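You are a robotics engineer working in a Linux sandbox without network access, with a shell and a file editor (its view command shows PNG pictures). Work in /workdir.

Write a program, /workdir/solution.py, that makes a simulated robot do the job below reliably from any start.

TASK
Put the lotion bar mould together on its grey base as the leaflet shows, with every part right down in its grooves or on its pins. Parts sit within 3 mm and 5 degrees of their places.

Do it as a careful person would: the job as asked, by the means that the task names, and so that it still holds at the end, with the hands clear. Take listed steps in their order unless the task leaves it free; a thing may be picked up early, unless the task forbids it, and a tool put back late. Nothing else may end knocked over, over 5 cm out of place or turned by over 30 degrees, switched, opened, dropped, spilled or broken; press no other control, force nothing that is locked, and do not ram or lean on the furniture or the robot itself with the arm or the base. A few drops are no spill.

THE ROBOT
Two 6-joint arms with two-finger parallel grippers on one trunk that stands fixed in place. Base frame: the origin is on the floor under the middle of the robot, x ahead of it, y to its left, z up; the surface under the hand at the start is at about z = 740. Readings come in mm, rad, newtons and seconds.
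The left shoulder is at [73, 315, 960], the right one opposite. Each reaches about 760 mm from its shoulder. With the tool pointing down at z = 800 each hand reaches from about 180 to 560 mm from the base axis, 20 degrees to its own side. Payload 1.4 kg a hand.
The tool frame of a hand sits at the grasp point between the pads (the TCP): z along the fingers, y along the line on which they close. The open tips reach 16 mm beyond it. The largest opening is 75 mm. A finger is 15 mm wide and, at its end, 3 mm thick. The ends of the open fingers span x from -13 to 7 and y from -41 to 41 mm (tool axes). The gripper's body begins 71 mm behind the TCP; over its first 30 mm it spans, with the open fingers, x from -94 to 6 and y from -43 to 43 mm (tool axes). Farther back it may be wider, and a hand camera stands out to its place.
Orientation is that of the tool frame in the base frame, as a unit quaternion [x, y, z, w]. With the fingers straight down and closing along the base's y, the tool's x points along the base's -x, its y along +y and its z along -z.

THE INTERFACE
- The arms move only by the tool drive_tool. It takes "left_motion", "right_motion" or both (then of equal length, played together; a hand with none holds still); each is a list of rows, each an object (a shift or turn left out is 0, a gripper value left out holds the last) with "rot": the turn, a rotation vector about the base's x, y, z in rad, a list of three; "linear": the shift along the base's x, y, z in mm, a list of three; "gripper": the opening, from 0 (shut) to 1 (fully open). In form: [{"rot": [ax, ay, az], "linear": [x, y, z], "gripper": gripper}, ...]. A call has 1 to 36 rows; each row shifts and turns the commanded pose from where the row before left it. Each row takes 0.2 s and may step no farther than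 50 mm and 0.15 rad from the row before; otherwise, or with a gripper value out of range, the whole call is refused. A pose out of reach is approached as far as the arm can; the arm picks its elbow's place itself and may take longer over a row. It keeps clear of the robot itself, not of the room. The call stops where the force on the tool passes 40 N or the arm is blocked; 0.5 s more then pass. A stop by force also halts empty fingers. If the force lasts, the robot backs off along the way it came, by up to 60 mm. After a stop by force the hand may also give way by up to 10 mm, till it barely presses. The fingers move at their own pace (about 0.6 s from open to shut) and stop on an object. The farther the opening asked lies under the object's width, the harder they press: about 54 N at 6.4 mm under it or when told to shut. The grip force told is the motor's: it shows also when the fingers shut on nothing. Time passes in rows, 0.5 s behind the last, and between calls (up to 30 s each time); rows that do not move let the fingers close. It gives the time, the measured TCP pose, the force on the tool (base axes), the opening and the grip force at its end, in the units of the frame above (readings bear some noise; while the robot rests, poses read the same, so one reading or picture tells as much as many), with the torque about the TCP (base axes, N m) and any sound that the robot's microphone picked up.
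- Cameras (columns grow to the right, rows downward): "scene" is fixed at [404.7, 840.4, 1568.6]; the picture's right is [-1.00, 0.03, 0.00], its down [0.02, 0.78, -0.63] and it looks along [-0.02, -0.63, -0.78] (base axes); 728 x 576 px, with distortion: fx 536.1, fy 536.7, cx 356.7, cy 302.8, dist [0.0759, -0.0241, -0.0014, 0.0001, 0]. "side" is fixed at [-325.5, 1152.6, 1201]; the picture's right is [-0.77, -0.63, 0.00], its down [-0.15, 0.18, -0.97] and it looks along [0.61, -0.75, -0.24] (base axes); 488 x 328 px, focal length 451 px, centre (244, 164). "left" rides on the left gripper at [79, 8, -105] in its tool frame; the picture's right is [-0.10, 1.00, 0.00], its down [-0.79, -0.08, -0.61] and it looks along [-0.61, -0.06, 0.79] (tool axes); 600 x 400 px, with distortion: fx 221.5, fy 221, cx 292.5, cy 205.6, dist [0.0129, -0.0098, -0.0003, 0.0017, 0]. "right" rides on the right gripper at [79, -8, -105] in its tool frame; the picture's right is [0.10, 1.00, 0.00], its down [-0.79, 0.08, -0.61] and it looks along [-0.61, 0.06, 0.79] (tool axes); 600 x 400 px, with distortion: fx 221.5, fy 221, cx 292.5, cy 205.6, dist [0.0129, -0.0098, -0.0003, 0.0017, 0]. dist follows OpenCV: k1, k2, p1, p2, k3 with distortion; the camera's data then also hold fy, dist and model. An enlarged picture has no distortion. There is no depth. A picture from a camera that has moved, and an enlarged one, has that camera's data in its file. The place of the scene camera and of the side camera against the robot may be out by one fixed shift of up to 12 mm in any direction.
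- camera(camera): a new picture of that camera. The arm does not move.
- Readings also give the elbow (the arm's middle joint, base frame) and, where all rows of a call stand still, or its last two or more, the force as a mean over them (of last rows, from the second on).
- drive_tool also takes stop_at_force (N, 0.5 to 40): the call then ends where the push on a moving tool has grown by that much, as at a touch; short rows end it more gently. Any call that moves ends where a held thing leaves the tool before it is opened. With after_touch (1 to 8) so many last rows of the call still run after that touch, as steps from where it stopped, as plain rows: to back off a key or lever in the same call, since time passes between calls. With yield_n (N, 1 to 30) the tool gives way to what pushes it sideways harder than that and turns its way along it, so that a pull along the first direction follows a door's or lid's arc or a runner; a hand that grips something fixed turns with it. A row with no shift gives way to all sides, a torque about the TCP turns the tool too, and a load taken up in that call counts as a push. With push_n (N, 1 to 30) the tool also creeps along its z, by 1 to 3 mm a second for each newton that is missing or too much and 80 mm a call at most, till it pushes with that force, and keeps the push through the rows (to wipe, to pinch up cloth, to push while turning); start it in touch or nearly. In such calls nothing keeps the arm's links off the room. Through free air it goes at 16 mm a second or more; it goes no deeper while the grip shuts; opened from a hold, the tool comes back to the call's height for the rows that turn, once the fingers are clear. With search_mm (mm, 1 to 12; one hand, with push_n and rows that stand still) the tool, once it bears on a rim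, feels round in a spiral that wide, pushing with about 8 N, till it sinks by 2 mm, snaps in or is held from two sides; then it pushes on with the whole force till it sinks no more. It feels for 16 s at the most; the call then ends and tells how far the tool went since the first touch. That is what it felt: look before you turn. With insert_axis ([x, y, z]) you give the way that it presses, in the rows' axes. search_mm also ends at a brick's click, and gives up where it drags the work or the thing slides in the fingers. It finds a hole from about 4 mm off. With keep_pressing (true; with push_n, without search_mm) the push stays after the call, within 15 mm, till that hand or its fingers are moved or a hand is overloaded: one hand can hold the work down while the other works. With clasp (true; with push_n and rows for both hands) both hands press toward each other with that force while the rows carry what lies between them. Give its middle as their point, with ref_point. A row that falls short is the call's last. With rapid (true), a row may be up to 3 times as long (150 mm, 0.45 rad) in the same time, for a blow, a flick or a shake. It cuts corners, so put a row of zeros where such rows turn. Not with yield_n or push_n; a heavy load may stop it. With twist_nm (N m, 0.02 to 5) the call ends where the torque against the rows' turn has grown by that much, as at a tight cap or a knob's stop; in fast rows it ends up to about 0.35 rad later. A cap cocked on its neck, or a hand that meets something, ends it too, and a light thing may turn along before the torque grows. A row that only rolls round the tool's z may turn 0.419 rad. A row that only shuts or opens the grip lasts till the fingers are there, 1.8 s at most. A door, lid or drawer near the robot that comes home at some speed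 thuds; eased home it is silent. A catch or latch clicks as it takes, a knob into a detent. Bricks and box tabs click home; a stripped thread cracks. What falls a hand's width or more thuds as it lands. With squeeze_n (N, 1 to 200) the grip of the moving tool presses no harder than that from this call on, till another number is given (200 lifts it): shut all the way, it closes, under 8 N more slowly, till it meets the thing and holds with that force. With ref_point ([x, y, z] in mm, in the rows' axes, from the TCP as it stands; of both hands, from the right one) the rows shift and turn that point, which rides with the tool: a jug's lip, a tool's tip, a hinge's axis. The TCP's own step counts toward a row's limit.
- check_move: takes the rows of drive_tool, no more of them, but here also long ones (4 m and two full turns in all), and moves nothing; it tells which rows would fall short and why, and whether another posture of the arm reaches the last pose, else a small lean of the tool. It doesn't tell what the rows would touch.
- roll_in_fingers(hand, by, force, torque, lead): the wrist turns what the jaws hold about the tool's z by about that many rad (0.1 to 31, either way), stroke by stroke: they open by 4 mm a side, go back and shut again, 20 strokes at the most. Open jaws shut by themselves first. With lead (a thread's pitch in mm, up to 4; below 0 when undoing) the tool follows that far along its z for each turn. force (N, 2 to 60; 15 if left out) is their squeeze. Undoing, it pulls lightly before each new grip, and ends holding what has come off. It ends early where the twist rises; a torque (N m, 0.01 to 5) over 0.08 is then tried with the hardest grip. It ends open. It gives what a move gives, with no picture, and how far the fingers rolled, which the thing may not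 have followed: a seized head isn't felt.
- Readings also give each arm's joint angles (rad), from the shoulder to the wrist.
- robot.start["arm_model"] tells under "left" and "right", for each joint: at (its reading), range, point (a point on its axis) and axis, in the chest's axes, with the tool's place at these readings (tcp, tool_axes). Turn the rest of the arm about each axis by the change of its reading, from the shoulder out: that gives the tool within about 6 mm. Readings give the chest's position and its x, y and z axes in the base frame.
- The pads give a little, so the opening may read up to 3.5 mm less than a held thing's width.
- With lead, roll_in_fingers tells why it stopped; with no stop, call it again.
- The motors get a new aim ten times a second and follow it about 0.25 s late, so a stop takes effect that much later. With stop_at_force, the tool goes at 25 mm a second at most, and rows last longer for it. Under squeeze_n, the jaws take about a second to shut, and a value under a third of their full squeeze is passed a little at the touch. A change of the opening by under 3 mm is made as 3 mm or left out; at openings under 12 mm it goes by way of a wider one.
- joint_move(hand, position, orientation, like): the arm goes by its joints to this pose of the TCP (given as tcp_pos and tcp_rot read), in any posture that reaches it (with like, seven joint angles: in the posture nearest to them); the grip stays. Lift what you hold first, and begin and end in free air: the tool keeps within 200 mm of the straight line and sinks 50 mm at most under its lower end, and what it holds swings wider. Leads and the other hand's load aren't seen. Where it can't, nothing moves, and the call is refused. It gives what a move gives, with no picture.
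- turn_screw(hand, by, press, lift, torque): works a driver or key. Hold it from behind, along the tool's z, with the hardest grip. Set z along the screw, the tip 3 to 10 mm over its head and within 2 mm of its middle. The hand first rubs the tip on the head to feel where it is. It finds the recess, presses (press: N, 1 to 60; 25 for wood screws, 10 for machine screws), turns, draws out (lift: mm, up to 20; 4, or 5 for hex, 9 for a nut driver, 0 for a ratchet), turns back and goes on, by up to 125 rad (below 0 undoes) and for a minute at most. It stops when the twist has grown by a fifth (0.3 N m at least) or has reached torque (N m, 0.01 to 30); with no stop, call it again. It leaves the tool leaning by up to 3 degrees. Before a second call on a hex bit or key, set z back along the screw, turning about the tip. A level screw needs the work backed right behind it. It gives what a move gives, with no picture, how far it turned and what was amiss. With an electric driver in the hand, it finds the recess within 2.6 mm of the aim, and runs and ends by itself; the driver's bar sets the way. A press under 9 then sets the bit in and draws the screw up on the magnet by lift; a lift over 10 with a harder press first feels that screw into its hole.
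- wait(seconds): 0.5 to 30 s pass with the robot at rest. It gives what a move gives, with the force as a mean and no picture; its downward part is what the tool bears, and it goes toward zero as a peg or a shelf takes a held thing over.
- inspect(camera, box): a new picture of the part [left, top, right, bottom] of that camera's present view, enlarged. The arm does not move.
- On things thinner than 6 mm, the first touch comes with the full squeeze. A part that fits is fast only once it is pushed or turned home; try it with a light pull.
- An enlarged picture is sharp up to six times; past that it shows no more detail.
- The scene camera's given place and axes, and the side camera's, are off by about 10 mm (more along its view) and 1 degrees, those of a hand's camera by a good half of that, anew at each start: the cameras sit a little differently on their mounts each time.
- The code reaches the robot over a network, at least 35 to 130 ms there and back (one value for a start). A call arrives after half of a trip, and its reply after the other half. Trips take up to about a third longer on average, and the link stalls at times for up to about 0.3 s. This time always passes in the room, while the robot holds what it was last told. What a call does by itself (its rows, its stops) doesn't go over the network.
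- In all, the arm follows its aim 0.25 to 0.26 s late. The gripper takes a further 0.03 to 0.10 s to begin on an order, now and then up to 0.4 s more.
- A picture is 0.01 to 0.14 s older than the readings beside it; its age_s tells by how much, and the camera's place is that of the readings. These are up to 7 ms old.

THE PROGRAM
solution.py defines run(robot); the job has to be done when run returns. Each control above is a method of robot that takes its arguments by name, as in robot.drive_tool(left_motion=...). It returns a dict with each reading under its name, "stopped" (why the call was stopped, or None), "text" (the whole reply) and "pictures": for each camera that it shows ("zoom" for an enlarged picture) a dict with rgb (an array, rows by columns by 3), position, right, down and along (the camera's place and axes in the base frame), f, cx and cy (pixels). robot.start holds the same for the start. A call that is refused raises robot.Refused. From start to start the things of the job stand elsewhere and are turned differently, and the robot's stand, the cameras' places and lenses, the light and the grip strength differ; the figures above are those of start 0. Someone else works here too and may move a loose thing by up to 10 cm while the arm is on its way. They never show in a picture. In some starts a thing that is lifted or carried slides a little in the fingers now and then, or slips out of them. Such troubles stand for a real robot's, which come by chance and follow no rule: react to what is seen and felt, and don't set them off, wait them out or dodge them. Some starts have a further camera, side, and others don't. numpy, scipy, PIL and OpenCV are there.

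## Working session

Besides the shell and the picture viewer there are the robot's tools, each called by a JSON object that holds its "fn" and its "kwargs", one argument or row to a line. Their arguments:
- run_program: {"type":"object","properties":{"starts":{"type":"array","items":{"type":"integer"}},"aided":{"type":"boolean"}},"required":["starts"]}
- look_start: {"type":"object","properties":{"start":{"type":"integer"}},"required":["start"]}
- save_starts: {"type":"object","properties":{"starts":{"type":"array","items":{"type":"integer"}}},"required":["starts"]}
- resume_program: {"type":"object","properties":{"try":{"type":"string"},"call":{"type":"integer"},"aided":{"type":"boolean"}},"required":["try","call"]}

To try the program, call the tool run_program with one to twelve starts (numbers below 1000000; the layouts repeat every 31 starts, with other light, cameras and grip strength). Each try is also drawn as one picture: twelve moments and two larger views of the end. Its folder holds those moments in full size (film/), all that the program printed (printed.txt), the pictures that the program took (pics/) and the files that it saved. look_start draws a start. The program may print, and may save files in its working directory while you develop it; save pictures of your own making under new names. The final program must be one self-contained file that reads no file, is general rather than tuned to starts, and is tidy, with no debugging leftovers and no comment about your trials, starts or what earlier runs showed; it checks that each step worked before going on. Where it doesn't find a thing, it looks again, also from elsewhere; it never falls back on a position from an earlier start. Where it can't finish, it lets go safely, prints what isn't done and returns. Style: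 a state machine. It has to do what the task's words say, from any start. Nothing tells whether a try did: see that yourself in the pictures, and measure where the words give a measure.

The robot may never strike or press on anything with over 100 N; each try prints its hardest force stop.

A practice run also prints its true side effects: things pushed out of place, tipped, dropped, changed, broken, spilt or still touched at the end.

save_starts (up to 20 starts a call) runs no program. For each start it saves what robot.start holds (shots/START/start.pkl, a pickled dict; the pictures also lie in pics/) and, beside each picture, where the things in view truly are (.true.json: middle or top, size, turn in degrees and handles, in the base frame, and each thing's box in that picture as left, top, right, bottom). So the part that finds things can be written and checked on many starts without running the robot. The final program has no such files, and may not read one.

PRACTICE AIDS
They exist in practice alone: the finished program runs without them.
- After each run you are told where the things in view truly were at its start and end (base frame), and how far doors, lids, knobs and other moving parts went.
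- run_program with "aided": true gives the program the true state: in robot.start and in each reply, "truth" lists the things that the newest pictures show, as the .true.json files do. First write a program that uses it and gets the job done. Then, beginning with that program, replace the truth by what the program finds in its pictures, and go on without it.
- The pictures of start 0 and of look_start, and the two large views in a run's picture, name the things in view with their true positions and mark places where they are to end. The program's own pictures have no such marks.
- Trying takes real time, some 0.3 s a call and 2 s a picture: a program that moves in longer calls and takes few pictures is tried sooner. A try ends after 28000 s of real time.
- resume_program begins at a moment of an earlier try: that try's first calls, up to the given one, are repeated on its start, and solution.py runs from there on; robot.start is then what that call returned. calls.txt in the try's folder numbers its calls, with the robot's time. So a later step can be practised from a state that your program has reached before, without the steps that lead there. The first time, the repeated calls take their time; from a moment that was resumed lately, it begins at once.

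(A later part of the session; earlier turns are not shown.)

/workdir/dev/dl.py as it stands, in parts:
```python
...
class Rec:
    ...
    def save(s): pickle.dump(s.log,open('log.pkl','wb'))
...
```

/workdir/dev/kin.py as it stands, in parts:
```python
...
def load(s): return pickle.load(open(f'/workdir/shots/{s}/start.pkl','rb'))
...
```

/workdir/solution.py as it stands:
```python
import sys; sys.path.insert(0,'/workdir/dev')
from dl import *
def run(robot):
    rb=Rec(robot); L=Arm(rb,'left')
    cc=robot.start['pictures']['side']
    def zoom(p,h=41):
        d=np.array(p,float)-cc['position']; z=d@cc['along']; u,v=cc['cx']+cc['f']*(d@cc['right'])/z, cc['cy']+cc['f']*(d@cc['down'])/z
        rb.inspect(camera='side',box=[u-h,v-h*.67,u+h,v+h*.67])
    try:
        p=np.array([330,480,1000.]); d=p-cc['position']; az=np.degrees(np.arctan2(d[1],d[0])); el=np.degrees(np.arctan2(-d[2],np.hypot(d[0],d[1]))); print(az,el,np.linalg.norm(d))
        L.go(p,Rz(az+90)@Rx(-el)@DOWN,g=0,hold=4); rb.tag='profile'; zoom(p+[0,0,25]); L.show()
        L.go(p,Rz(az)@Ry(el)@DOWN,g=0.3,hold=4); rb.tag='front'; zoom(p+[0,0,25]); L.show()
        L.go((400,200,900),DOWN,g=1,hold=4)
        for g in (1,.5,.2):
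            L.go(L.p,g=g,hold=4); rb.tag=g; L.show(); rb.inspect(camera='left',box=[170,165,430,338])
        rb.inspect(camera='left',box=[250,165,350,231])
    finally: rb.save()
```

```bash
cd /workdir; cat dev/an6.py; cat dev/an5.py; python3 -c "
import pickle,numpy as np
np.set_printoptions(precision=3,suppress=True,linewidth=200)
d=pickle.load(open('shots/0/start.pkl','rb'))
for k,v in d.items():
    if k=='pictures':
        for c,p in v.items(): print(c,{a:(b if a!='rgb' else b.shape) for a,b in p.items()})
    elif k!='text': print(k,v)
"; python3 -c "
import pickle
d=pickle.load(open('/workdir/dev/fit2.pkl','rb')); print(type(d)); 
for x in (d if isinstance(d,(list,tuple)) else [d]):
    if isinstance(x,dict): print({k:round(float(v),2) for k,v in x.items() if not hasattr(v,'shape') or v.shape==()})
"
```

```text
import os; os.environ['OMP_NUM_THREADS']='1'; os.environ['OPENBLAS_NUM_THREADS']='1'
import io, contextlib
from geo import *
from kin import *
def lg(R): return Rot.from_matrix(R).as_rotvec()
def ik(k,q,p,R):
    for i in range(8):
        p0,R0,P,A=k.fk(q,True); J=np.r_[np.cross(A,p0-P).T,A.T]; q=q+np.linalg.solve(J,np.r_[p-p0,lg(R@R0.T)])
    return q
p,_=pickle.load(open('fit2.pkl','rb')); p.update(hx=44,hy0=328,hy1=408,hh=9); M=model(p); rng=np.random.default_rng(0)
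W=np.full((2*400,6*300,3),255,np.uint8)
for si,(s,o) in enumerate(((4,(502,80,749.)),(10,(502,30,749.)))):
    L=pickle.load(open(f'../runs/008_start{s}/log.pkl','rb')); o=np.array(o); k=Kin(load(s),'left'); prev=None; D=[]
    for n,kw,r in L:
        if 'left_tcp_pos' in r: last=r
        if n!='camera': continue
        pic=r['pictures']['left']; cam=camof(pic,o); rd=dict(cam); tp=np.array(last['left_tcp_pos'])
        if not D: Rm=Rot.from_quat(last['left_tcp_rot']).as_matrix().T@rd['R']
        tag,qc=r['tag']; true=None
        if tag!='ramp':
            v=V(pic,cam); m=(v.im.max(2)<62).astype(np.uint8); _,l=cv2.connectedComponents(m); keep=np.unique(l[-3][m[-3]>0]); v.mask=cv2.dilate(np.isin(l,keep).astype(np.uint8),np.ones((7,7)))>0
            if prev is not None: cam['p']=cam['p']+prev[0]; cam['R']=prev[1]@cam['R']
            else: coarse([v],M,[6,6,6,.04,.04,.04],rng)
            with contextlib.redirect_stdout(io.StringIO()): bundle([v],dict(p),[],[5,4,3,3,3])
            prev=(cam['p']-rd['p'],cam['R']@rd['R'].T); true=cam['p']+o+prev[1]@(tp-rd['p']-o)
        D.append((tag,qc,ik(k,qc,tp,rd['R']@Rm.T),tp,true))
    qc=np.degrees([d[1] for d in D if d[0]=='ramp']); qr=np.degrees([d[2] for d in D if d[0]=='ramp'])
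    for j in range(6):
        for a,c in((qc[:,j]-qc[:,j].mean(),(0,0,0)),(qr[:,j]-qc[:,j].mean(),(255,0,0))):
            cv2.polylines(W,[np.c_[j*300+np.arange(len(a))*4.2,si*400+200-a*130].astype(np.int32)],False,c,1,cv2.LINE_AA)
    t0=None
    for tag,q,qr,tp,true in D:
        if tag=='ramp': continue
        e=true-k.fk(q)[0]; t0=e if t0 is None else t0
        print(tag,'true-cmd',e-t0,'lag',np.degrees(qr-q))
Image.fromarray(W).save('../pics/m0.png')
from geo import *
from kin import *
def lg(R): return Rot.from_matrix(R).as_rotvec()
def ik(k,q,p,R):
    for i in range(8):
        p0,R0,P,A=k.fk(q,True); J=np.r_[np.cross(A,p0-P).T,A.T]; q=q+np.linalg.solve(J,np.r_[p-p0,lg(R@R0.T)])
    return q
W=np.full((3*300,6*300,3),255,np.uint8)
for si,s in enumerate((4,10,15)):
    out=pickle.load(open(f'poses{s}.pkl','rb')); k=Kin(load(s),'left')
    S=[o for o in out if o['tag'][0]=='small']; q0=S[0]['q'][[0,1,3,4,5,6]]
    Rm=Rot.from_matrix([Rot.from_quat(o['tq']).as_matrix().T@o['read'][1] for o in S]).mean().as_matrix()
    qc=np.degrees([ik(k,q0,o['tag'][2],o['tag'][3]) for o in S]); qr=np.degrees([ik(k,q0,o['tp'],o['read'][1]@Rm.T) for o in S])
    qt=[]
    for o in S:
        D=o['true'][1]@o['read'][1].T; qt.append(ik(k,q0,o['true'][0]+D@(o['tp']-o['read'][0]),D@o['read'][1]@Rm.T))
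    qt=np.degrees(qt); lag=qr-qc; print(s,q0,'lag min',lag.min(0),'max',lag.max(0),'true-read ptp',np.ptp(qt-qr,axis=0))
    for j in range(6):
        for a,c in((qc[:,j]-qc[:,j].mean(),(0,0,0)),(qr[:,j]-qc[:,j].mean(),(255,0,0)),(qt[:,j]-(qt[:,j]-qr[:,j]).mean()-qc[:,j].mean(),(0,160,0))):
            pts=np.c_[j*300+np.arange(len(a))*5.8,si*300+150-a*(110 if j in(1,2,3) else 180)].astype(np.int32); cv2.polylines(W,[pts],False,c,1,cv2.LINE_AA)
    lags=[]
    for o in out:
        if o['tag'][0]=='big':
            k=Kin(load(s),o['tag'][1]); q=o['q'][[0,1,3,4,5,6]]; lags.append(np.degrees(q-ik(k,q,o['tag'][2],o['tag'][3])))
    lags=np.array(lags)
    for a in (lags[:24],lags[24:]): print('   big lag pct',np.percentile(a,[10,50,90],axis=0).T.round(2).tolist())
Image.fromarray(W).save('../pics/m0.png')
stopped None
t 0.0
left_tcp_pos [206.1, 516.8, 969.2]
left_tcp_rot [-0.001, 1.0, 0.008, -0.002]
left_ft_force [0.9, 0.6, 0.2]
left_wrist_torque [0.05, 0.03, 0.03]
left_width 74.9
left_grip_force 0.2
left_joint angles [-0.845, 0.054, 0.0, 1.813, 1.265, 1.583, -0.843]
left_elbow [83.0, 325.9, 1223.9]
right_tcp_pos [300.9, -399.3, 966.9]
right_tcp_rot [0.002, 1.0, -0.009, -0.002]
right_ft_force [0.3, 0.3, 0.3]
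right_wrist_torque [-0.02, 0.01, -0.02]
right_width 74.9
right_grip_force 0.0
right_joint angles [-0.326, 0.112, 0.0, 1.759, 1.269, 1.588, -0.323]
right_elbow [106.9, -316.0, 1222.0]
chest position [-0.0, 0.1, 959.9]
chest axes [[1.0, 0.0, 0.0], [0.0, 1.0, 0.0], [0.0, 0.0, 1.0]]
scene {'position': array([ 404.7,  840.4, 1568.6]), 'right': array([-1.   ,  0.031,  0.   ]), 'down': array([ 0.024,  0.778, -0.628]), 'along': array([-0.019, -0.628, -0.778]), 'f': 536.1, 'cx': 356.7, 'cy': 302.8, 'fy': 536.7, 'dist': array([ 0.076, -0.024, -0.001,  0.   ,  0.   ]), 'model': 'radial', 'age_s': 0.067, 'rgb': (576, 728, 3)}
right {'position': array([ 222.1, -404.9, 1071.8]), 'right': array([-0.093,  0.995, -0.017]), 'down': array([0.789, 0.084, 0.608]), 'along': array([ 0.607,  0.043, -0.793]), 'f': 221.5, 'cx': 292.5, 'cy': 205.6, 'fy': 221.0, 'dist': array([ 0.013, -0.01 , -0.   ,  0.002,  0.   ]), 'model': 'radial', 'age_s': 0.022, 'rgb': (400, 600, 3)}
left {'position': array([ 128.1,  522.6, 1074.5]), 'right': array([0.097, 0.995, 0.014]), 'down': array([ 0.789, -0.085,  0.609]), 'along': array([ 0.607, -0.048, -0.793]), 'f': 221.5, 'cx': 292.5, 'cy': 205.6, 'fy': 221.0, 'dist': array([ 0.013, -0.01 , -0.   ,  0.002,  0.   ]), 'model': 'radial', 'age_s': 0.03, 'rgb': (400, 600, 3)}
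side {'position': array([-325.5, 1152.6, 1201. ]), 'right': array([-0.775, -0.632,  0.   ]), 'down': array([-0.149,  0.183, -0.972]), 'along': array([ 0.615, -0.753, -0.236]), 'f': 450.6, 'cx': 244.0, 'cy': 164.0, 'age_s': 0.077, 'rgb': (328, 488, 3)}
arm_model {'left': {'at': [-0.84404, 0.0548, 0.0, 1.81305, 1.26449, 1.58319, -0.84212], 'range': [[-2.58309, 3.01942], [-1.53589, 2.05949], [0.0, 0.0], [0.03491, 3.05433], [-1.53589, 1.53589], [0.03491, 3.10669], [-2.05949, 2.05949]], 'point': [[60.0, 300.0, -40.9], [73.3, 314.9, 0.0], [73.3, 314.9, 0.0], [82.9, 325.7, 263.6], [250.3, 513.9, 249.2], [276.9, 544.0, 175.6], [250.6, 515.0, 139.9]], 'axis': [[0.0, 0.0, -1.0], [-0.7473, 0.6645, 0.0], [0.0, 0.0, 0.0], [-0.7473, 0.6645, 0.0], [-0.7473, 0.6645, 0.0], [0.6645, 0.7473, 0.0091], [0.0032, -0.015, 0.9999]], 'slides': [False, False, False, False, False, False, False], 'tcp': [206.2, 516.9, 9.1], 'tool_axes': [[-1.0, -0.0019, 0.0031], [-0.0019, 0.9999, 0.015], [-0.0032, 0.015, -0.9999]]}, 'right': {'at': [-0.3262, 0.11153, 0.0, 1.76016, 1.26816, 1.5879, -0.32254], 'range': [[-2.58309, 3.01942], [-1.53589, 2.05949], [0.0, 0.0], [0.03491, 3.05433], [-1.53589, 1.53589], [0.03491, 3.10669], [-2.05949, 2.05949]], 'point': [[60.0, -300.0, -40.9], [79.0, -306.4, 0.0], [79.0, -306.4, 0.0], [106.8, -315.8, 262.4], [345.3, -396.5, 247.0], [382.8, -409.2, 173.1], [345.3, -397.1, 137.8]], 'axis': [[0.0, 0.0, 1.0], [0.3204, 0.9473, 0.0], [0.0, 0.0, 0.0], [0.3204, 0.9473, 0.0], [0.3204, 0.9473, 0.0], [-0.9473, 0.3204, -0.0017], [-0.0039, -0.0168, -0.9999]], 'slides': [False, False, False, False, False, False, False], 'tcp': [300.8, -399.2, 6.9], 'tool_axes': [[-1.0, 0.0037, 0.0038], [0.0036, 0.9999, -0.0168], [-0.0039, -0.0168, -0.9999]]}}Traceback (most recent call last):
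  File "<string>", line 3, in <module>
    d=pickle.load(open('/workdir/dev/fit2.pkl','rb')); print(type(d));
ModuleNotFoundError: No module named 'geo'
```

```bash
cd /workdir/dev; python3 -c "
import pickle,geo
d=pickle.load(open('/workdir/dev/fit2.pkl','rb')); 
print({k:round(float(v),2) for k,v in d[0].items()})
"; cat an4.py; cat an3.py; ls ../runs/006_start7/pics ../runs/005_start1/pics ../pics
```

```text
{'sock': 87.1, 'sockw': 8.45, 'sockd': 11.5, 'post': 7.85, 'pg': 3.04, 'pgd': 4.93, 'posth': 53.71, 'pinr': 3.06, 'pinh': 66.89, 'pint': 1.72, 'pinc': 1.36, 'wl': 82.32, 'wb': 78.58, 'wt': 2.31, 'ww': 7.96, 'wh': 41.61, 'wg': 27.04, 'wgw': 2.57, 'wgd': 3.5, 'dl': 82.0, 'dt': 1.89, 'dh': 41.6, 'ds': 27.05, 'dsw': 2.71, 'dsd': 21.44, 'ps': 27.09, 'psw': 2.7, 'psd': 21.25, 'bl': 98.0, 'bw': 8.97, 'bh': 9.42, 'bhole': 87.14, 'bhr': 4.62, 'bz': 8.05, 'wy0': 147.1, 'wdy': 49.06, 'py0': 344.32, 'pdy': 47.96, 'px': 28.04, 'dy0': -147.17, 'ddy': -48.07, 'by0': -341.53, 'bdy': -50.03, 'pz': 0.0, 'hx': 44.7, 'hy0': 327.8, 'hy1': 408.02, 'hh': 5.44, 'kx': 58.9, 'kl': 10.0, 'ky0': 2.35, 'ky1': 9.81, 'kh': 11.21, 'mx': 60.06, 'ml': 4.64, 'mw': 12.83, 'bdx0': -160.05, 'bdx1': 129.38, 'bdy0': -419.96, 'bdy1': 419.51, 'bdh': 12.44, 'baseh': 19.65, 'basew': 102.0}
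from geo import *
from kin import *
from scipy.optimize import least_squares
def lg(R): return Rot.from_matrix(R).as_rotvec()
for s in (4,10,15):
  out=pickle.load(open(f'poses{s}.pkl','rb'))
  for h in ('left','right'):
    k=Kin(load(s),h); O=[o for o in out if o['tag'][0]=='big' and o['tag'][1]==h]
    D=[]
    for o in O:
        q=o['q'][[0,1,3,4,5,6]]; p,R,P,A=k.fk(q,True); Rr=Rot.from_quat(o['tq']).as_matrix()
        c=o['read'][0]; J=np.r_[np.cross(A,c-P).T,A.T]
        Jm=np.zeros((6,6)); Jm[:3,:3]=Rr; Jm[3:,3:]=Rr
        com=[(P[2]+P[1])/2,(P[3]+P[2])/2,P[4],p-R@[44,0,110]]; m=[1.2,1.,.4,.9]
        tau=np.array([sum(mm*np.cross(cc-P[j],[0,0,-9.8e-3])@A[j] for i,(cc,mm) in enumerate(zip(com,m)) if j<=[1,2,3,5][i]) for j in range(6)])
        D.append((J,Jm,np.r_[o['true'][0]-c,lg(o['true'][1]@o['read'][1].T)],tau,q,np.linalg.norm(p-o['tp'])))
    W=np.array([1,1,1,200,200,200.])
    def res(x,g): 
        return np.concatenate([W*(J@(x[:6]+g*(x[12:18]*tau+x[18:24]*np.tanh(tau/.02)))+Jm@x[6:12]-e) for J,Jm,e,tau,q,_ in D]+[x[:6]/.05,x[6:9]/5,x[9:12]/.01,x[12:]/.03])
    for g in (0,1):
        r=least_squares(res,np.zeros(24),args=(g,),loss='soft_l1'); x=r.x; e=r.fun[:6*len(D)].reshape(-1,6)/W; e[:,3:]*=57.3
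        print(s,h,g,'rms',e.std(0),'dq',np.degrees(x[:6]),'mount',x[6:9],np.degrees(x[9:12]))
    print('    sag',np.degrees(x[12:18]),'bl',np.degrees(x[18:]),'fkerr',max(d[5] for d in D))
    if s==4 and h=='left':
        for J,Jm,e,tau,q,_ in D: print(q,np.degrees(np.linalg.solve(J,e-Jm@x[6:12])),tau)
from geo import *
out=pickle.load(open('poses4.pkl','rb'))
def tool(o,T):
    Rr=Rot.from_quat(o['tq']).as_matrix(); D=T[1]@o['read'][1].T
    return T[0]+D@(o['tp']-o['read'][0]),D@Rr
for o in out[:12]:
    p,R=tool(o,o['true']); print(round(o['sc'],2),o['q'],'dp',p-o['tp'],'dr',np.degrees(Rot.from_matrix(o['true'][1]@o['read'][1].T).as_rotvec()),'cmd',o['tp']-o['tag'][2])
S=[o for o in out if o['tag'][0]=='small']
for a,b in zip(S,S[1:36]):
    print('cmd',b['tag'][2]-a['tag'][2],'read',b['tp']-a['tp'],'true',tool(b,b['true'])[0]-tool(a,a['true'])[0],'lag',b['tp']-b['tag'][2],np.degrees(Rot.from_matrix(b['true'][1]@b['read'][1].T).as_rotvec()))
../pics:
m0.png
m1.png
m2.png
m3.png

../runs/005_start1/pics:
000_left.json
000_left.png
000_right.json
000_right.png
000_scene.json
000_scene.png
000_side.json
000_side.png

../runs/006_start7/pics:
000_left.json
000_left.png
000_right.json
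000_right.png
000_scene.json
000_scene.png
000_side.json
000_side.png
002_left.json
002_left.png
003_zoom.json
003_zoom.png
004_zoom.json
004_zoom.png
006_left.json
006_left.png
007_zoom.json
007_zoom.png
008_zoom.json
008_zoom.png
011_left.json
011_left.png
012_zoom.json
012_zoom.png
013_zoom.json
013_zoom.png
015_left.json
015_left.png
016_zoom.json
016_zoom.png
017_zoom.json
017_zoom.png
019_left.json
019_left.png
021_zoom.json
021_zoom.png
023_left.json
023_left.png
024_zoom.json
024_zoom.png
028_scene.json
028_scene.png
034_right.json
034_right.png
035_zoom.json
035_zoom.png
036_zoom.json
036_zoom.png
039_right.json
039_right.png
040_zoom.json
040_zoom.png
041_zoom.json
041_zoom.png
042_zoom.json
042_zoom.png
```

View /workdir/runs/009_start4/pics/008_zoom.png

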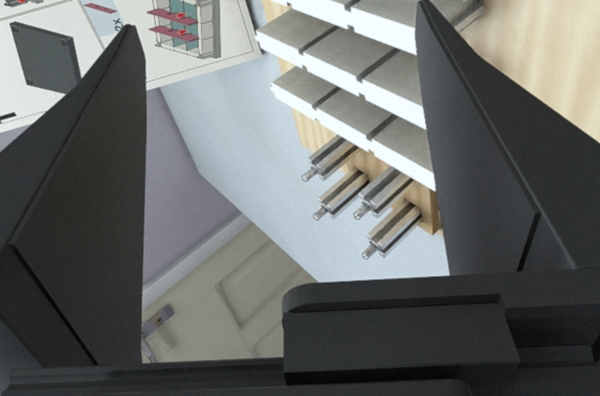

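View /workdir/runs/009_start4/pics/002_zoom.png

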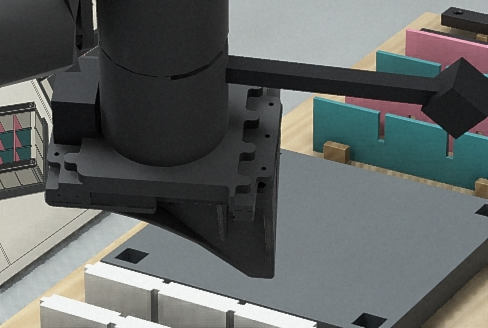

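View /workdir/runs/009_start4/pics/004_zoom.png

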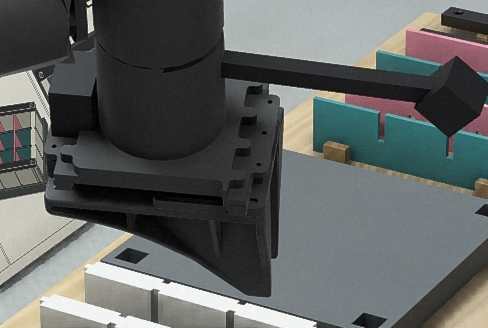

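View /workdir/runs/009_start4/pics/013_zoom.png

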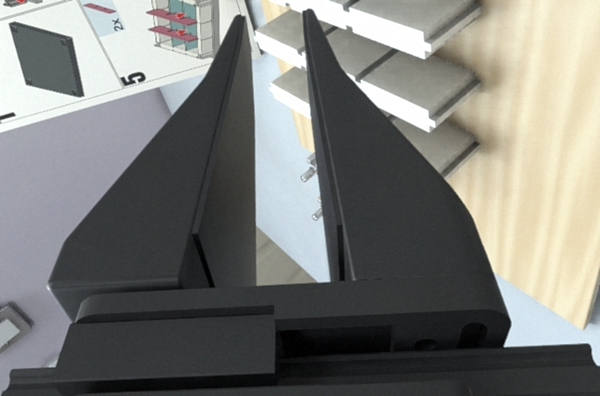

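```bash
cd /workdir; python3 -c "
from PIL import Image
import glob
fs=['002_left','006_left','011_left','015_left','034_right','039_right']
W=Image.new('RGB',(1200,1200))
for i,f in enumerate(fs): W.paste(Image.open(f'runs/006_start7/pics/{f}.png'),((i%2)*600,(i//2)*400))
W.save('pics/m0.png')
"; cat runs/006_start7/solution.py; cat runs/005_start1/printed.txt | cut -c1-220 | head -70
```

```text
import sys; sys.path.insert(0,'/workdir/dev')
from dl import *
def run(robot):
    rb=Rec(robot); L=Arm(rb,'left'); R=Arm(rb,'right')
    bx,by=452,130
    def shots(A,tag,boxes=((150,0,450,200),)):
        A.show(tag); rb.tag=tag
        t=time.time(); r=rb.camera(camera=A.h); print(time.time()-t,list(r))
        for b in boxes:
            t=time.time(); r=rb.inspect(camera=A.h,box=list(b)); z=r['pictures']['zoom']; print(time.time()-t,z['rgb'].shape,z['f'],z['cx'],z['cy'],z['age_s'])
    try:
        L.go((bx,by+368,880),DOWN,hold=2); shots(L,'posts',[(190,60,400,200),(230,100,330,166)])
        L.go((bx+28,by+392,840),DOWN,hold=2); shots(L,'posts2',[(230,100,380,200),(240,140,340,206)])
        L.go((bx,by+245,860),DOWN,hold=2); shots(L,'walls',[(150,20,450,220),(150,120,450,320)])
        L.go((bx,by+60,880),DOWN,hold=2); shots(L,'base',[(100,0,400,200),(100,100,400,300)])
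        L.go((bx-70,by+86,820),DOWN,hold=2); shots(L,'socket',[(220,80,370,180)])
        L.go((bx-140,by,850),DOWN,g=0,hold=3); shots(L,'closed',[(200,100,400,300)])
        L.go((bx-135,by,776),DOWN,hold=2); L.show()
        r=L.go((bx-80,by,776),stop_at_force=20,v=5); L.show('push'); print(r['text'])
        r=rb.camera(camera='scene'); print(r.get('truth'))
        L.go(L.p+[-30,0,0]); L.go(L.p+[0,0,130]); L.go((300,400,950),g=1)
        R.go((bx,by-220,860),DOWN,hold=2); shots(R,'div',[(150,20,450,220),(150,120,450,320)])
        R.go((bx,by-365,840),DOWN,hold=2); shots(R,'bars',[(150,20,450,220),(150,120,450,320),(200,0,400,130)])
    finally: rb.save()
/workdir/runs/005_start1 2 True 3.13.15 (main, Aug  5 2026, 12:25:43) [GCC 15.3.0]
(526, 191, 800) 0 0 every row is in reach {'stopped': None, 'every row is in reach': '', 'pictures': {}}
(560, 191, 800) 0 0 left hand would fall short: row 1 (row 1: the arm can't take that pose from this posture; short by 34.0 mm and 0.0 rad; no clear posture reaches the last pose from here; it does with the tool turned b
(588, 66, 800) 0 0 left hand would fall short: row 1 (row 1: joint 4 at its end (1 is at the shoulder); short by 115.0 mm and 0.0 rad; no clear posture reaches the last pose from here; it does with the tool turned by [0.
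(588, 66, 800) -90 0 left hand would fall short: row 1 (row 1: joint 4 at its end (1 is at the shoulder); short by 94.0 mm and 0.262 rad; no clear posture reaches the last pose from here; it does with the tool turned by 
(588, 66, 800) 90 0 left hand would fall short: row 1 (row 1: joint 4 at its end (1 is at the shoulder); short by 47.0 mm and 0.122 rad; no clear posture reaches the last pose from here; it does with the tool turned by [
(638, 66, 800) 0 -30 left hand would fall short: row 1 (row 1: the arm is stretched; short by 25.0 mm and 0.017 rad; no clear posture reaches the last pose from here; it does with the tool turned by [0.0, -0.262, 0.0] ra
(700, 66, 800) 0 -45 left hand would fall short: row 1 (row 1: the arm is stretched; short by 26.0 mm and 0.035 rad; no clear posture reaches the last pose from here; it does with the tool turned by [0.0, -0.524, 0.0] ra
0.8919253349304199 t: 2.4
left_tcp_pos: [350.9, 380.7, 972.0]
left_tcp_rot: [-0.001, 1.0, 0.004, 0.002]
left_ft_force: [-5.1, -0.4, -2.6]
left_wrist_torque: [-0.01, -0.12, -0.07]
left_width: 75.0
left_grip_force: 0.0
left_joint angles: [-0.232, 0.272, 0.0, 1.546, 1.318, 1.58, -0.23]
left_elbow: [149.0, 321.1, 1214.2]
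right_tcp_pos: [309.2, -125.6, 970.6]
right_tcp_rot: [0.0, 1.0, 0.005, 0.001]
right_ft_force: [-0.1, 0.6, -1.1]
right_wrist_torque: [0.01, -0.02, 0.03]
right_width: 75.0
right_grip_force: 0.0
right_joint angles: [0.532, 0.258, 0.0, 1.571, 1.306, 1.562, 0.534]
right_elbow: [135.2, -255.8, 1215.0]
left joints allow a turn about the tool's z of: [1.92, -2.443]
chest position: [-0.0, 0.0, 960.0]
chest axes: [[1.0, 0.0, 0.0], [0.0, 1.0, 0.0], [0.0, 0.0, 1.0]] []
0.47414088249206543 3.2 [351.2, 380.9, 972.0] [-0.001, 1.0, 0.004, 0.003]
0.4946713447570801 4.0 [351.2, 380.9, 972.0] [-0.001, 1.0, 0.004, 0.003]
0.5756497383117676 4.8 [351.2, 380.9, 972.0] [-0.001, 1.0, 0.004, 0.003]
(1, 0, 0) 0.53 5.6 [351.6, 380.9, 971.1] [-0.001, 1.0, 0.004, 0.002] [-1.9, -0.4, -1.4] [-0.232, 0.276, 0.0, 1.546, 1.316, 1.578, -0.232]
(1, 0, 0) 0.95 6.4 [352.7, 380.7, 971.1] [-0.001, 1.0, 0.004, 0.002] [-2.1, -0.7, -1.8] [-0.232, 0.279, 0.0, 1.539, 1.318, 1.578, -0.229]
(1, 0, 0) 0.45 7.2 [353.5, 380.9, 970.5] [-0.002, 1.0, 0.004, 0.001] [-2.4, 0.2, -0.6] [-0.232, 0.284, 0.0, 1.536, 1.318, 1.578, -0.229]
(1, 0, 0) 0.44 8.1 [354.2, 380.8, 970.7] [-0.001, 1.0, 0.004, 0.001] [-6.8, -1.3, -3.3] [-0.23, 0.288, 0.0, 1.532, 1.319, 1.578, -0.229]
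(1, 0, 0) 0.44 8.9 [354.6, 380.8, 969.7] [-0.002, 1.0, 0.003, 0.0] [-1.9, -1.0, -1.4] [-0.23, 0.291, 0.0, 1.532, 1.318, 1.578, -0.227]
(1, 0, 0) 0.46 9.7 [356.7, 380.9, 970.6] [-0.002, 1.0, 0.004, 0.001] [-2.0, 1.0, 1.1] [-0.23, 0.297, 0.0, 1.52, 1.321, 1.578, -0.227]
(1, 0, 0) 0.46 10.5 [357.2, 381.1, 971.1] [-0.002, 1.0, 0.004, 0.001] [-3.2, -0.4, -1.7] [-0.23, 0.298, 0.0, 1.515, 1.323, 1.578, -0.227]
(1, 0, 0) 0.46 11.3 [358.2, 380.9, 970.3] [-0.002, 1.0, 0.004, 0.001] [-2.9, -0.8, -1.2] [-0.229, 0.302, 0.0, 1.513, 1.323, 1.578, -0.225]
(-1, 0, 0) 0.81 12.1 [358.1, 381.4, 970.4] [-0.002, 1.0, 0.004, 0.001] [3.3, 1.8, 1.6] [-0.23, 0.3, 0.0, 1.515, 1.321, 1.58, -0.227]
(-1, 0, 0) 0.44 12.9 [357.4, 381.1, 970.2] [-0.003, 1.0, 0.004, 0.0] [2.1, 1.3, 0.5] [-0.23, 0.3, 0.0, 1.517, 1.323, 1.58, -0.227]
(-1, 0, 0) 0.45 13.8 [355.3, 381.0, 968.4] [-0.002, 1.0, 0.004, -0.003] [3.7, 0.9, 0.5] [-0.23, 0.3, 0.0, 1.525, 1.321, 1.58, -0.225]
(-1, 0, 0) 0.42 14.6 [354.1, 381.1, 968.3] [-0.003, 1.0, 0.003, -0.004] [2.1, 1.0, 0.7] [-0.232, 0.297, 0.0, 1.531, 1.321, 1.58, -0.227]
(-1, 0, 0) 0.44 15.4 [352.9, 380.2, 968.0] [-0.002, 1.0, 0.003, -0.005] [-2.7, -0.7, -1.3] [-0.23, 0.293, 0.0, 1.538, 1.319, 1.58, -0.227]
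(-1, 0, 0) 0.43 16.2 [352.2, 380.9, 968.1] [-0.003, 1.0, 0.003, -0.005] [1.7, 0.4, 0.8] [-0.234, 0.291, 0.0, 1.539, 1.319, 1.58, -0.227]
(-1, 0, 0) 0.45 17.0 [350.9, 380.5, 967.8] [-0.003, 1.0, 0.003, -0.006] [2.7, -0.5, 1.3] [-0.234, 0.286, 0.0, 1.546, 1.318, 1.58, -0.227]
(-1, 0, 0) 0.83 17.8 [350.5, 380.6, 968.1] [-0.003, 1.0, 0.003, -0.005] [5.7, 1.2, 2.2] [-0.234, 0.284, 0.0, 1.548, 1.318, 1.58, -0.227]
(0, 1, 0) 0.51 18.7 [349.7, 381.5, 967.4] [-0.003, 1.0, 0.003, -0.007] [-4.9, -2.3, -2.3] [-0.236, 0.284, 0.0, 1.55, 1.318, 1.58, -0.23]
(0, 1, 0) 0.45 19.5 [349.6, 382.3, 967.8] [-0.004, 1.0, 0.003, -0.006] [0.5, -0.1, -0.4] [-0.239, 0.284, 0.0, 1.55, 1.318, 1.58, -0.232]
(0, 1, 0) 0.45 20.4 [349.2, 383.1, 967.7] [-0.004, 1.0, 0.003, -0.006] [0.6, 0.2, -0.9] [-0.241, 0.284, 0.0, 1.55, 1.318, 1.58, -0.236]
(0, 1, 0) 0.43 21.2 [349.1, 384.1, 967.6] [-0.004, 1.0, 0.003, -0.006] [1.5, -0.6, -0.1] [-0.244, 0.284, 0.0, 1.55, 1.318, 1.58, -0.237]
(0, 1, 0) 0.41 22.0 [349.1, 385.0, 967.7] [-0.004, 1.0, 0.003, -0.006] [0.1, -0.7, -1.0] [-0.246, 0.284, 0.0, 1.55, 1.318, 1.58, -0.241]
(0, 1, 0) 0.42 22.8 [349.5, 386.0, 968.1] [-0.003, 1.0, 0.003, -0.005] [-0.9, 0.4, -1.6] [-0.25, 0.284, 0.0, 1.548, 1.318, 1.58, -0.243]
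(0, 1, 0) 0.71 23.6 [349.0, 387.6, 967.9] [-0.003, 1.0, 0.003, -0.005] [-4.4, -2.3, -1.1] [-0.255, 0.284, 0.0, 1.548, 1.318, 1.58, -0.248]
(0, 1, 0) 0.44 24.4 [348.5, 388.7, 968.4] [-0.003, 1.0, 0.003, -0.005] [-0.3, -0.7, -0.7] [-0.257, 0.284, 0.0, 1.548, 1.318, 1.58, -0.25]
(0, -1, 0) 0.44 25.2 [349.0, 387.8, 968.1] [-0.003, 1.0, 0.003, -0.005] [-3.3, -0.9, -0.3] [-0.255, 0.284, 0.0, 1.548, 1.318, 1.58, -0.25]
(0, -1, 0) 0.49 26.0 [348.9, 387.4, 968.3] [-0.003, 1.0, 0.003, -0.005] [0.5, 0.6, -0.7] [-0.253, 0.284, 0.0, 1.548, 1.318, 1.58, -0.25]
(0, -1, 0) 0.44 26.9 [349.1, 387.1, 968.4] [-0.002, 1.0, 0.003, -0.005] [-0.6, 0.0, -0.6] [-0.253, 0.284, 0.0, 1.548, 1.318, 1.58, -0.248]
(0, -1, 0) 0.46 27.7 [349.4, 386.3, 968.2] [-0.002, 1.0, 0.003, -0.005] [-0.7, 0.5, -0.4] [-0.25, 0.284, 0.0, 1.548, 1.318, 1.58, -0.246]
(0, -1, 0) 0.43 28.5 [349.7, 385.0, 968.2] [-0.002, 1.0, 0.003, -0.005] [-0.3, -0.3, -0.9] [-0.246, 0.284, 0.0, 1.548, 1.318, 1.58, -0.243]
(0, -1, 0) 0.82 29.3 [349.9, 383.9, 968.2] [-0.002, 1.0, 0.003, -0.005] [-1.3, 0.5, -0.3] [-0.243, 0.284, 0.0, 1.548, 1.318, 1.58, -0.239]
(0, -1, 0) 0.48 30.1 [350.3, 382.9, 968.6] [-0.001, 1.0, 0.004, -0.004] [1.9, 1.1, -0.4] [-0.239, 0.283, 0.0, 1.548, 1.318, 1.58, -0.237]
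(0, -1, 0) 0.43 30.9 [350.5, 381.5, 968.5] [-0.001, 1.0, 0.004, -0.004] [0.9, 1.7, 0.4] [-0.236, 0.283, 0.0, 1.548, 1.318, 1.58, -0.234]
(0, 0, 1) 0.45 31.7 [350.5, 381.6, 968.5] [-0.001, 1.0, 0.004, -0.004] [0.3, 2.0, 0.2] [-0.236, 0.283, 0.0, 1.548, 1.318, 1.58, -0.234]
(0, 0, 1) 0.45 32.5 [350.4, 381.5, 968.6] [-0.001, 1.0, 0.004, -0.004] [0.4, 1.8, -0.6] [-0.236, 0.283, 0.0, 1.548, 1.318, 1.58, -0.234]
(0, 0, 1) 0.43 33.4 [350.6, 381.4, 969.2] [-0.001, 1.0, 0.004, -0.004] [-0.3, 0.3, -0.8] [-0.236, 0.283, 0.0, 1.545, 1.321, 1.58, -0.234]
(0, 0, 1) 0.44 34.2 [350.8, 381.7, 970.2] [-0.001, 1.0, 0.004, -0.003] [-0.1, 0.6, -0.4] [-0.236, 0.283, 0.0, 1.541, 1.323, 1.58, -0.234]
(0, 0, 1) 0.84 35.0 [351.1, 381.5, 971.7] [-0.001, 1.0, 0.004, -0.003] [0.5, 0.6, -2.8] [-0.236, 0.283, 0.0, 1.534, 1.328, 1.58, -0.234]
(0, 0, 1) 0.43 35.8 [350.6, 381.4, 972.0] [-0.001, 1.0, 0.004, -0.003] [-0.3, 0.4, -1.7] [-0.236, 0.283, 0.0, 1.536, 1.33, 1.58, -0.234]
(0, 0, 1) 0.43 36.6 [351.1, 381.6, 973.1] [-0.001, 1.0, 0.004, -0.003] [-0.5, -0.2, -1.3] [-0.236, 0.283, 0.0, 1.531, 1.333, 1.58, -0.232]
```

View /workdir/pics/m0.png

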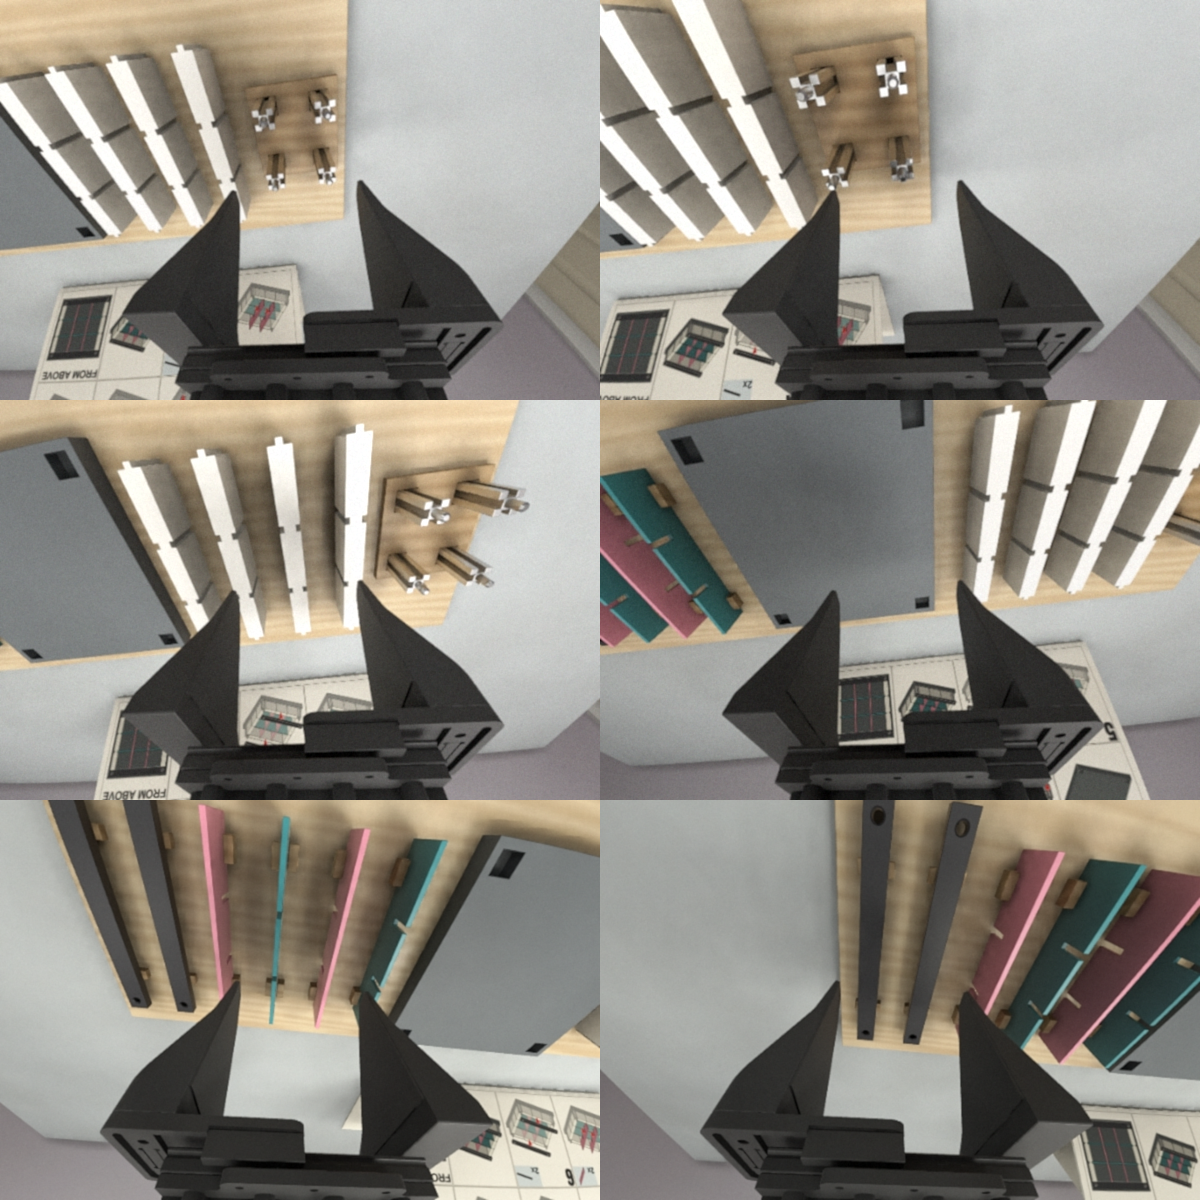

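```bash
cd /workdir/dev; cat ../runs/008_start4/solution.py; python3 an6.py 2>&1 | cut -c1-130 | head -60
```

```text
import sys; sys.path.insert(0,'/workdir/dev')
from dl import *
from kin import Kin
def ik(k,q,p,R):
    for i in range(8):
        p0,R0,P,A=k.fk(q,True); J=np.r_[np.cross(A,p0-P).T,A.T]; q=q+np.linalg.solve(J,np.r_[p-p0,lg(R@R0.T)])
    return q
def run(robot):
    rb=Rec(robot); A=Arm(rb,'left'); k=Kin(robot.start,'left')
    th=[t for t in robot.start['truth'] if t['name']=='teal divider']
    bx=th[0]['centre'][0]; by=max(t['centre'][1] for t in th)+147
    rng=np.random.default_rng(1)
    def goq(qs):
        rows=[]
        for q in qs:
            p,R=k.fk(q); rows.append({'linear':list(p-A.p),'rot':list(lg(R@A.R.T))}); A.p,A.R=p,R
        rb.drive_tool(left_motion=rows)
    def look(tag,q): rb.tag=(tag,q.copy()); rb.camera(camera='left')
    try:
        A.go((bx-20,by+60,850),Ry(-15)@DOWN,hold=1)
        q0=ik(k,np.array(rb.last['left_joint angles'])[[0,1,3,4,5,6]],A.p,A.R)
        p0,R0,P,Ax=k.fk(q0,True); J=np.r_[np.cross(Ax,p0-P).T,Ax.T]; dn=np.linalg.solve(J,[0,0,-1,0,0,0]); print(np.degrees(dn))
        s=np.where(abs(dn)>1e-4,np.sign(dn),1); q=q0.copy()
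        for i in range(70):
            q=q+np.radians(.05)*s*(1 if i<28 else -1); goq([q]); look('ramp',q)
        for i in range(14):
            g=q0+(0 if i<5 else np.linalg.solve(J,np.r_[rng.normal(0,.7,3),0,0,0]))
            goq([g-np.radians(1.3)*s*f for f in (1,1,.7,.45,.25,.1,.03,0)]); look('rep',g)
            if i%2:
                for j in (1,2,3): goq([g+dn*j]); look('down',g+dn*j)
    finally: rb.save()
rep true-cmd [0. 0. 0.] lag [-0.28 -0.51  0.51 -0.3  -0.48 -0.15]
rep true-cmd [ 0.27 -1.28  0.94] lag [-0.14 -0.58  0.5  -0.39 -0.42 -0.09]
down true-cmd [ 0.3  -1.41  1.09] lag [-0.12 -0.63  0.43 -0.23 -0.41 -0.09]
down true-cmd [-0.48 -1.77 -0.16] lag [-0.06 -0.66  0.82 -0.56 -0.4  -0.02]
down true-cmd [-0.28 -2.    0.35] lag [-0.06 -0.68  0.76 -0.58 -0.4  -0.02]
rep true-cmd [ 0.68 -2.32  0.04] lag [-0.02 -0.29  0.1  -0.16 -0.39 -0.19]
rep true-cmd [-0.26 -1.52 -1.18] lag [-0.19 -0.42  0.65 -0.5  -0.46  0.05]
down true-cmd [-0.19 -1.56 -0.14] lag [-0.15 -0.5   0.54 -0.33 -0.46  0.08]
down true-cmd [-0.09 -1.45  0.5 ] lag [-0.13 -0.51  0.44 -0.23 -0.46  0.1 ]
down true-cmd [ 0.21 -1.61  1.47] lag [-0.16 -0.54  0.29 -0.11 -0.46  0.1 ]
rep true-cmd [ 0.95 -1.21 -0.24] lag [-0.1  -0.17  0.07 -0.11 -0.14 -0.02]
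rep true-cmd [-0.19 -0.89 -1.4 ] lag [-0.1  -0.33  0.58 -0.46 -0.34 -0.25]
down true-cmd [-0.11 -1.07 -0.88] lag [-0.08 -0.41  0.59 -0.44 -0.34 -0.23]
down true-cmd [-0.14 -1.21 -0.57] lag [-0.1  -0.51  0.64 -0.53 -0.36 -0.27]
down true-cmd [-0.23 -1.36  0.31] lag [-0.07 -0.55  0.52 -0.35 -0.35 -0.25]
rep true-cmd [-0.23 -0.67 -1.02] lag [-0.15 -0.35  0.46 -0.3  -0.35 -0.14]
rep true-cmd [ 0.62 -1.07 -0.58] lag [-0.17 -0.31  0.35 -0.34 -0.49 -0.35]
down true-cmd [ 0.26 -1.24 -0.31] lag [-0.12 -0.35  0.37 -0.27 -0.48 -0.31]
down true-cmd [ 0.56 -1.18  0.39] lag [-0.14 -0.34  0.19 -0.14 -0.48 -0.34]
down true-cmd [-0.3  -1.06  0.37] lag [-0.15 -0.51  0.43 -0.19 -0.5  -0.36]
rep true-cmd [ 0.06 -0.05 -1.66] lag [-0.25 -0.28  0.53 -0.43 -0.39 -0.04]
rep true-cmd [-0.31 -1.59 -0.75] lag [-0.1  -0.38  0.5  -0.38 -0.38 -0.02]
down true-cmd [ 0.45 -1.52 -0.2 ] lag [-0.11 -0.47  0.46 -0.41 -0.4  -0.04]
down true-cmd [-0.16 -2.51  0.32] lag [ 0.   -0.49  0.43 -0.28 -0.39  0.09]
down true-cmd [-0.78 -2.23  0.35] lag [-0.01 -0.56  0.53 -0.25 -0.4   0.08]
rep true-cmd [ 1.06 -1.36  0.31] lag [-0.16 -0.29  0.12 -0.23 -0.43 -0.22]
rep true-cmd [ 1.23 -0.97 -0.16] lag [-0.25 -0.39  0.36 -0.45 -0.55 -0.13]
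down true-cmd [ 1.23 -0.91  0.7 ] lag [-0.26 -0.44  0.25 -0.27 -0.55 -0.15]
down true-cmd [ 0.15 -1.77 -0.53] lag [-0.14 -0.39  0.45 -0.39 -0.57 -0.07]
down true-cmd [ 0.44 -2.64  0.52] lag [-0.05 -0.44  0.29 -0.3  -0.55  0.03]
rep true-cmd [ 0.82 -1.88 -0.98] lag [-0.03 -0.25  0.33 -0.42 -0.19  0.16]
rep true-cmd [ 0.12 -1.36 -1.49] lag [-0.09 -0.15  0.29 -0.28 -0.23  0.15]
down true-cmd [ 0.   -1.42 -0.88] lag [-0.07 -0.19  0.21 -0.14 -0.23  0.15]
down true-cmd [-0.01 -1.43  0.19] lag [-0.07 -0.26  0.06  0.07 -0.23  0.15]
down true-cmd [ 0.8  -1.64  0.87] lag [-0.06 -0.26 -0.11  0.13 -0.23  0.16]
rep true-cmd [0. 0. 0.] lag [-0.08 -0.18 -0.09  0.11 -0.53 -0.02]
rep true-cmd [0.35 0.58 1.02] lag [-0.17 -0.53  0.37 -0.34 -0.61 -0.29]
down true-cmd [-0.32 -0.87  0.69] lag [ 0.06 -0.5   0.38 -0.36 -0.43 -0.12]
down true-cmd [-0.66 -0.51  0.84] lag [ 0.04 -0.56  0.38 -0.22 -0.45 -0.14]
down true-cmd [-0.57 -0.37  1.43] lag [-0.04 -0.6   0.37 -0.19 -0.46 -0.18]
rep true-cmd [-0.03  1.07  0.17] lag [-0.14 -0.65  0.74 -0.55 -0.23 -0.07]
rep true-cmd [-0.81 -0.31 -0.18] lag [ 0.1  -0.34  0.32 -0.18 -0.18  0.09]
down true-cmd [-0.74 -0.5   0.09] lag [ 0.04 -0.29  0.15 -0.04 -0.21  0.11]
down true-cmd [-0.39 -0.03 -0.17] lag [-0.03 -0.2   0.01 -0.01 -0.24  0.04]
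down true-cmd [-0.09 -0.95  0.43] lag [ 0.1  -0.27 -0.04 -0.03 -0.21  0.15]
rep true-cmd [ 1.11 -0.45  0.4 ] lag [-0.03 -0.08 -0.33  0.09 -0.31  0.07]
rep true-cmd [ 0.2   0.54 -0.04] lag [-0.14 -0.39  0.32 -0.3  -0.42 -0.19]
down true-cmd [0.38 0.26 0.17] lag [-0.11 -0.34  0.18 -0.23 -0.43 -0.16]
down true-cmd [-0.08  0.07  0.32] lag [-0.05 -0.35  0.28 -0.24 -0.42 -0.08]
down true-cmd [0.19 0.08 0.85] lag [-0.07 -0.43  0.25 -0.25 -0.42 -0.1 ]
rep true-cmd [1.16 0.22 0.31] lag [-0.22 -0.13 -0.18 -0.1  -0.7  -0.35]
rep true-cmd [-0.05 -0.26 -1.49] lag [ 0.05 -0.37  0.63 -0.7  -0.28 -0.08]
down true-cmd [-0.07 -0.18 -0.84] lag [ 0.01 -0.37  0.48 -0.53 -0.3  -0.09]
down true-cmd [-0.08 -0.19  0.12] lag [ 0.01 -0.44  0.35 -0.33 -0.3  -0.09]
down true-cmd [ 0.34 -0.38  0.89] lag [-0.01 -0.45  0.24 -0.3  -0.3  -0.1 ]
rep true-cmd [ 0.12  1.4  -0.49] lag [-0.17 -0.32  0.27 -0.19 -0.33 -0.11]
rep true-cmd [0.82 0.46 0.3 ] lag [-0.13 -0.24  0.04 -0.14 -0.48 -0.28]
down true-cmd [1.31 0.28 1.03] lag [-0.15 -0.3  -0.03 -0.14 -0.48 -0.3 ]
down true-cmd [0.91 0.81 0.07] lag [-0.19 -0.18 -0.01 -0.16 -0.5  -0.3 ]
down true-cmd [0.89 0.69 1.14] lag [-0.19 -0.24 -0.16  0.05 -0.5  -0.3 ]
```

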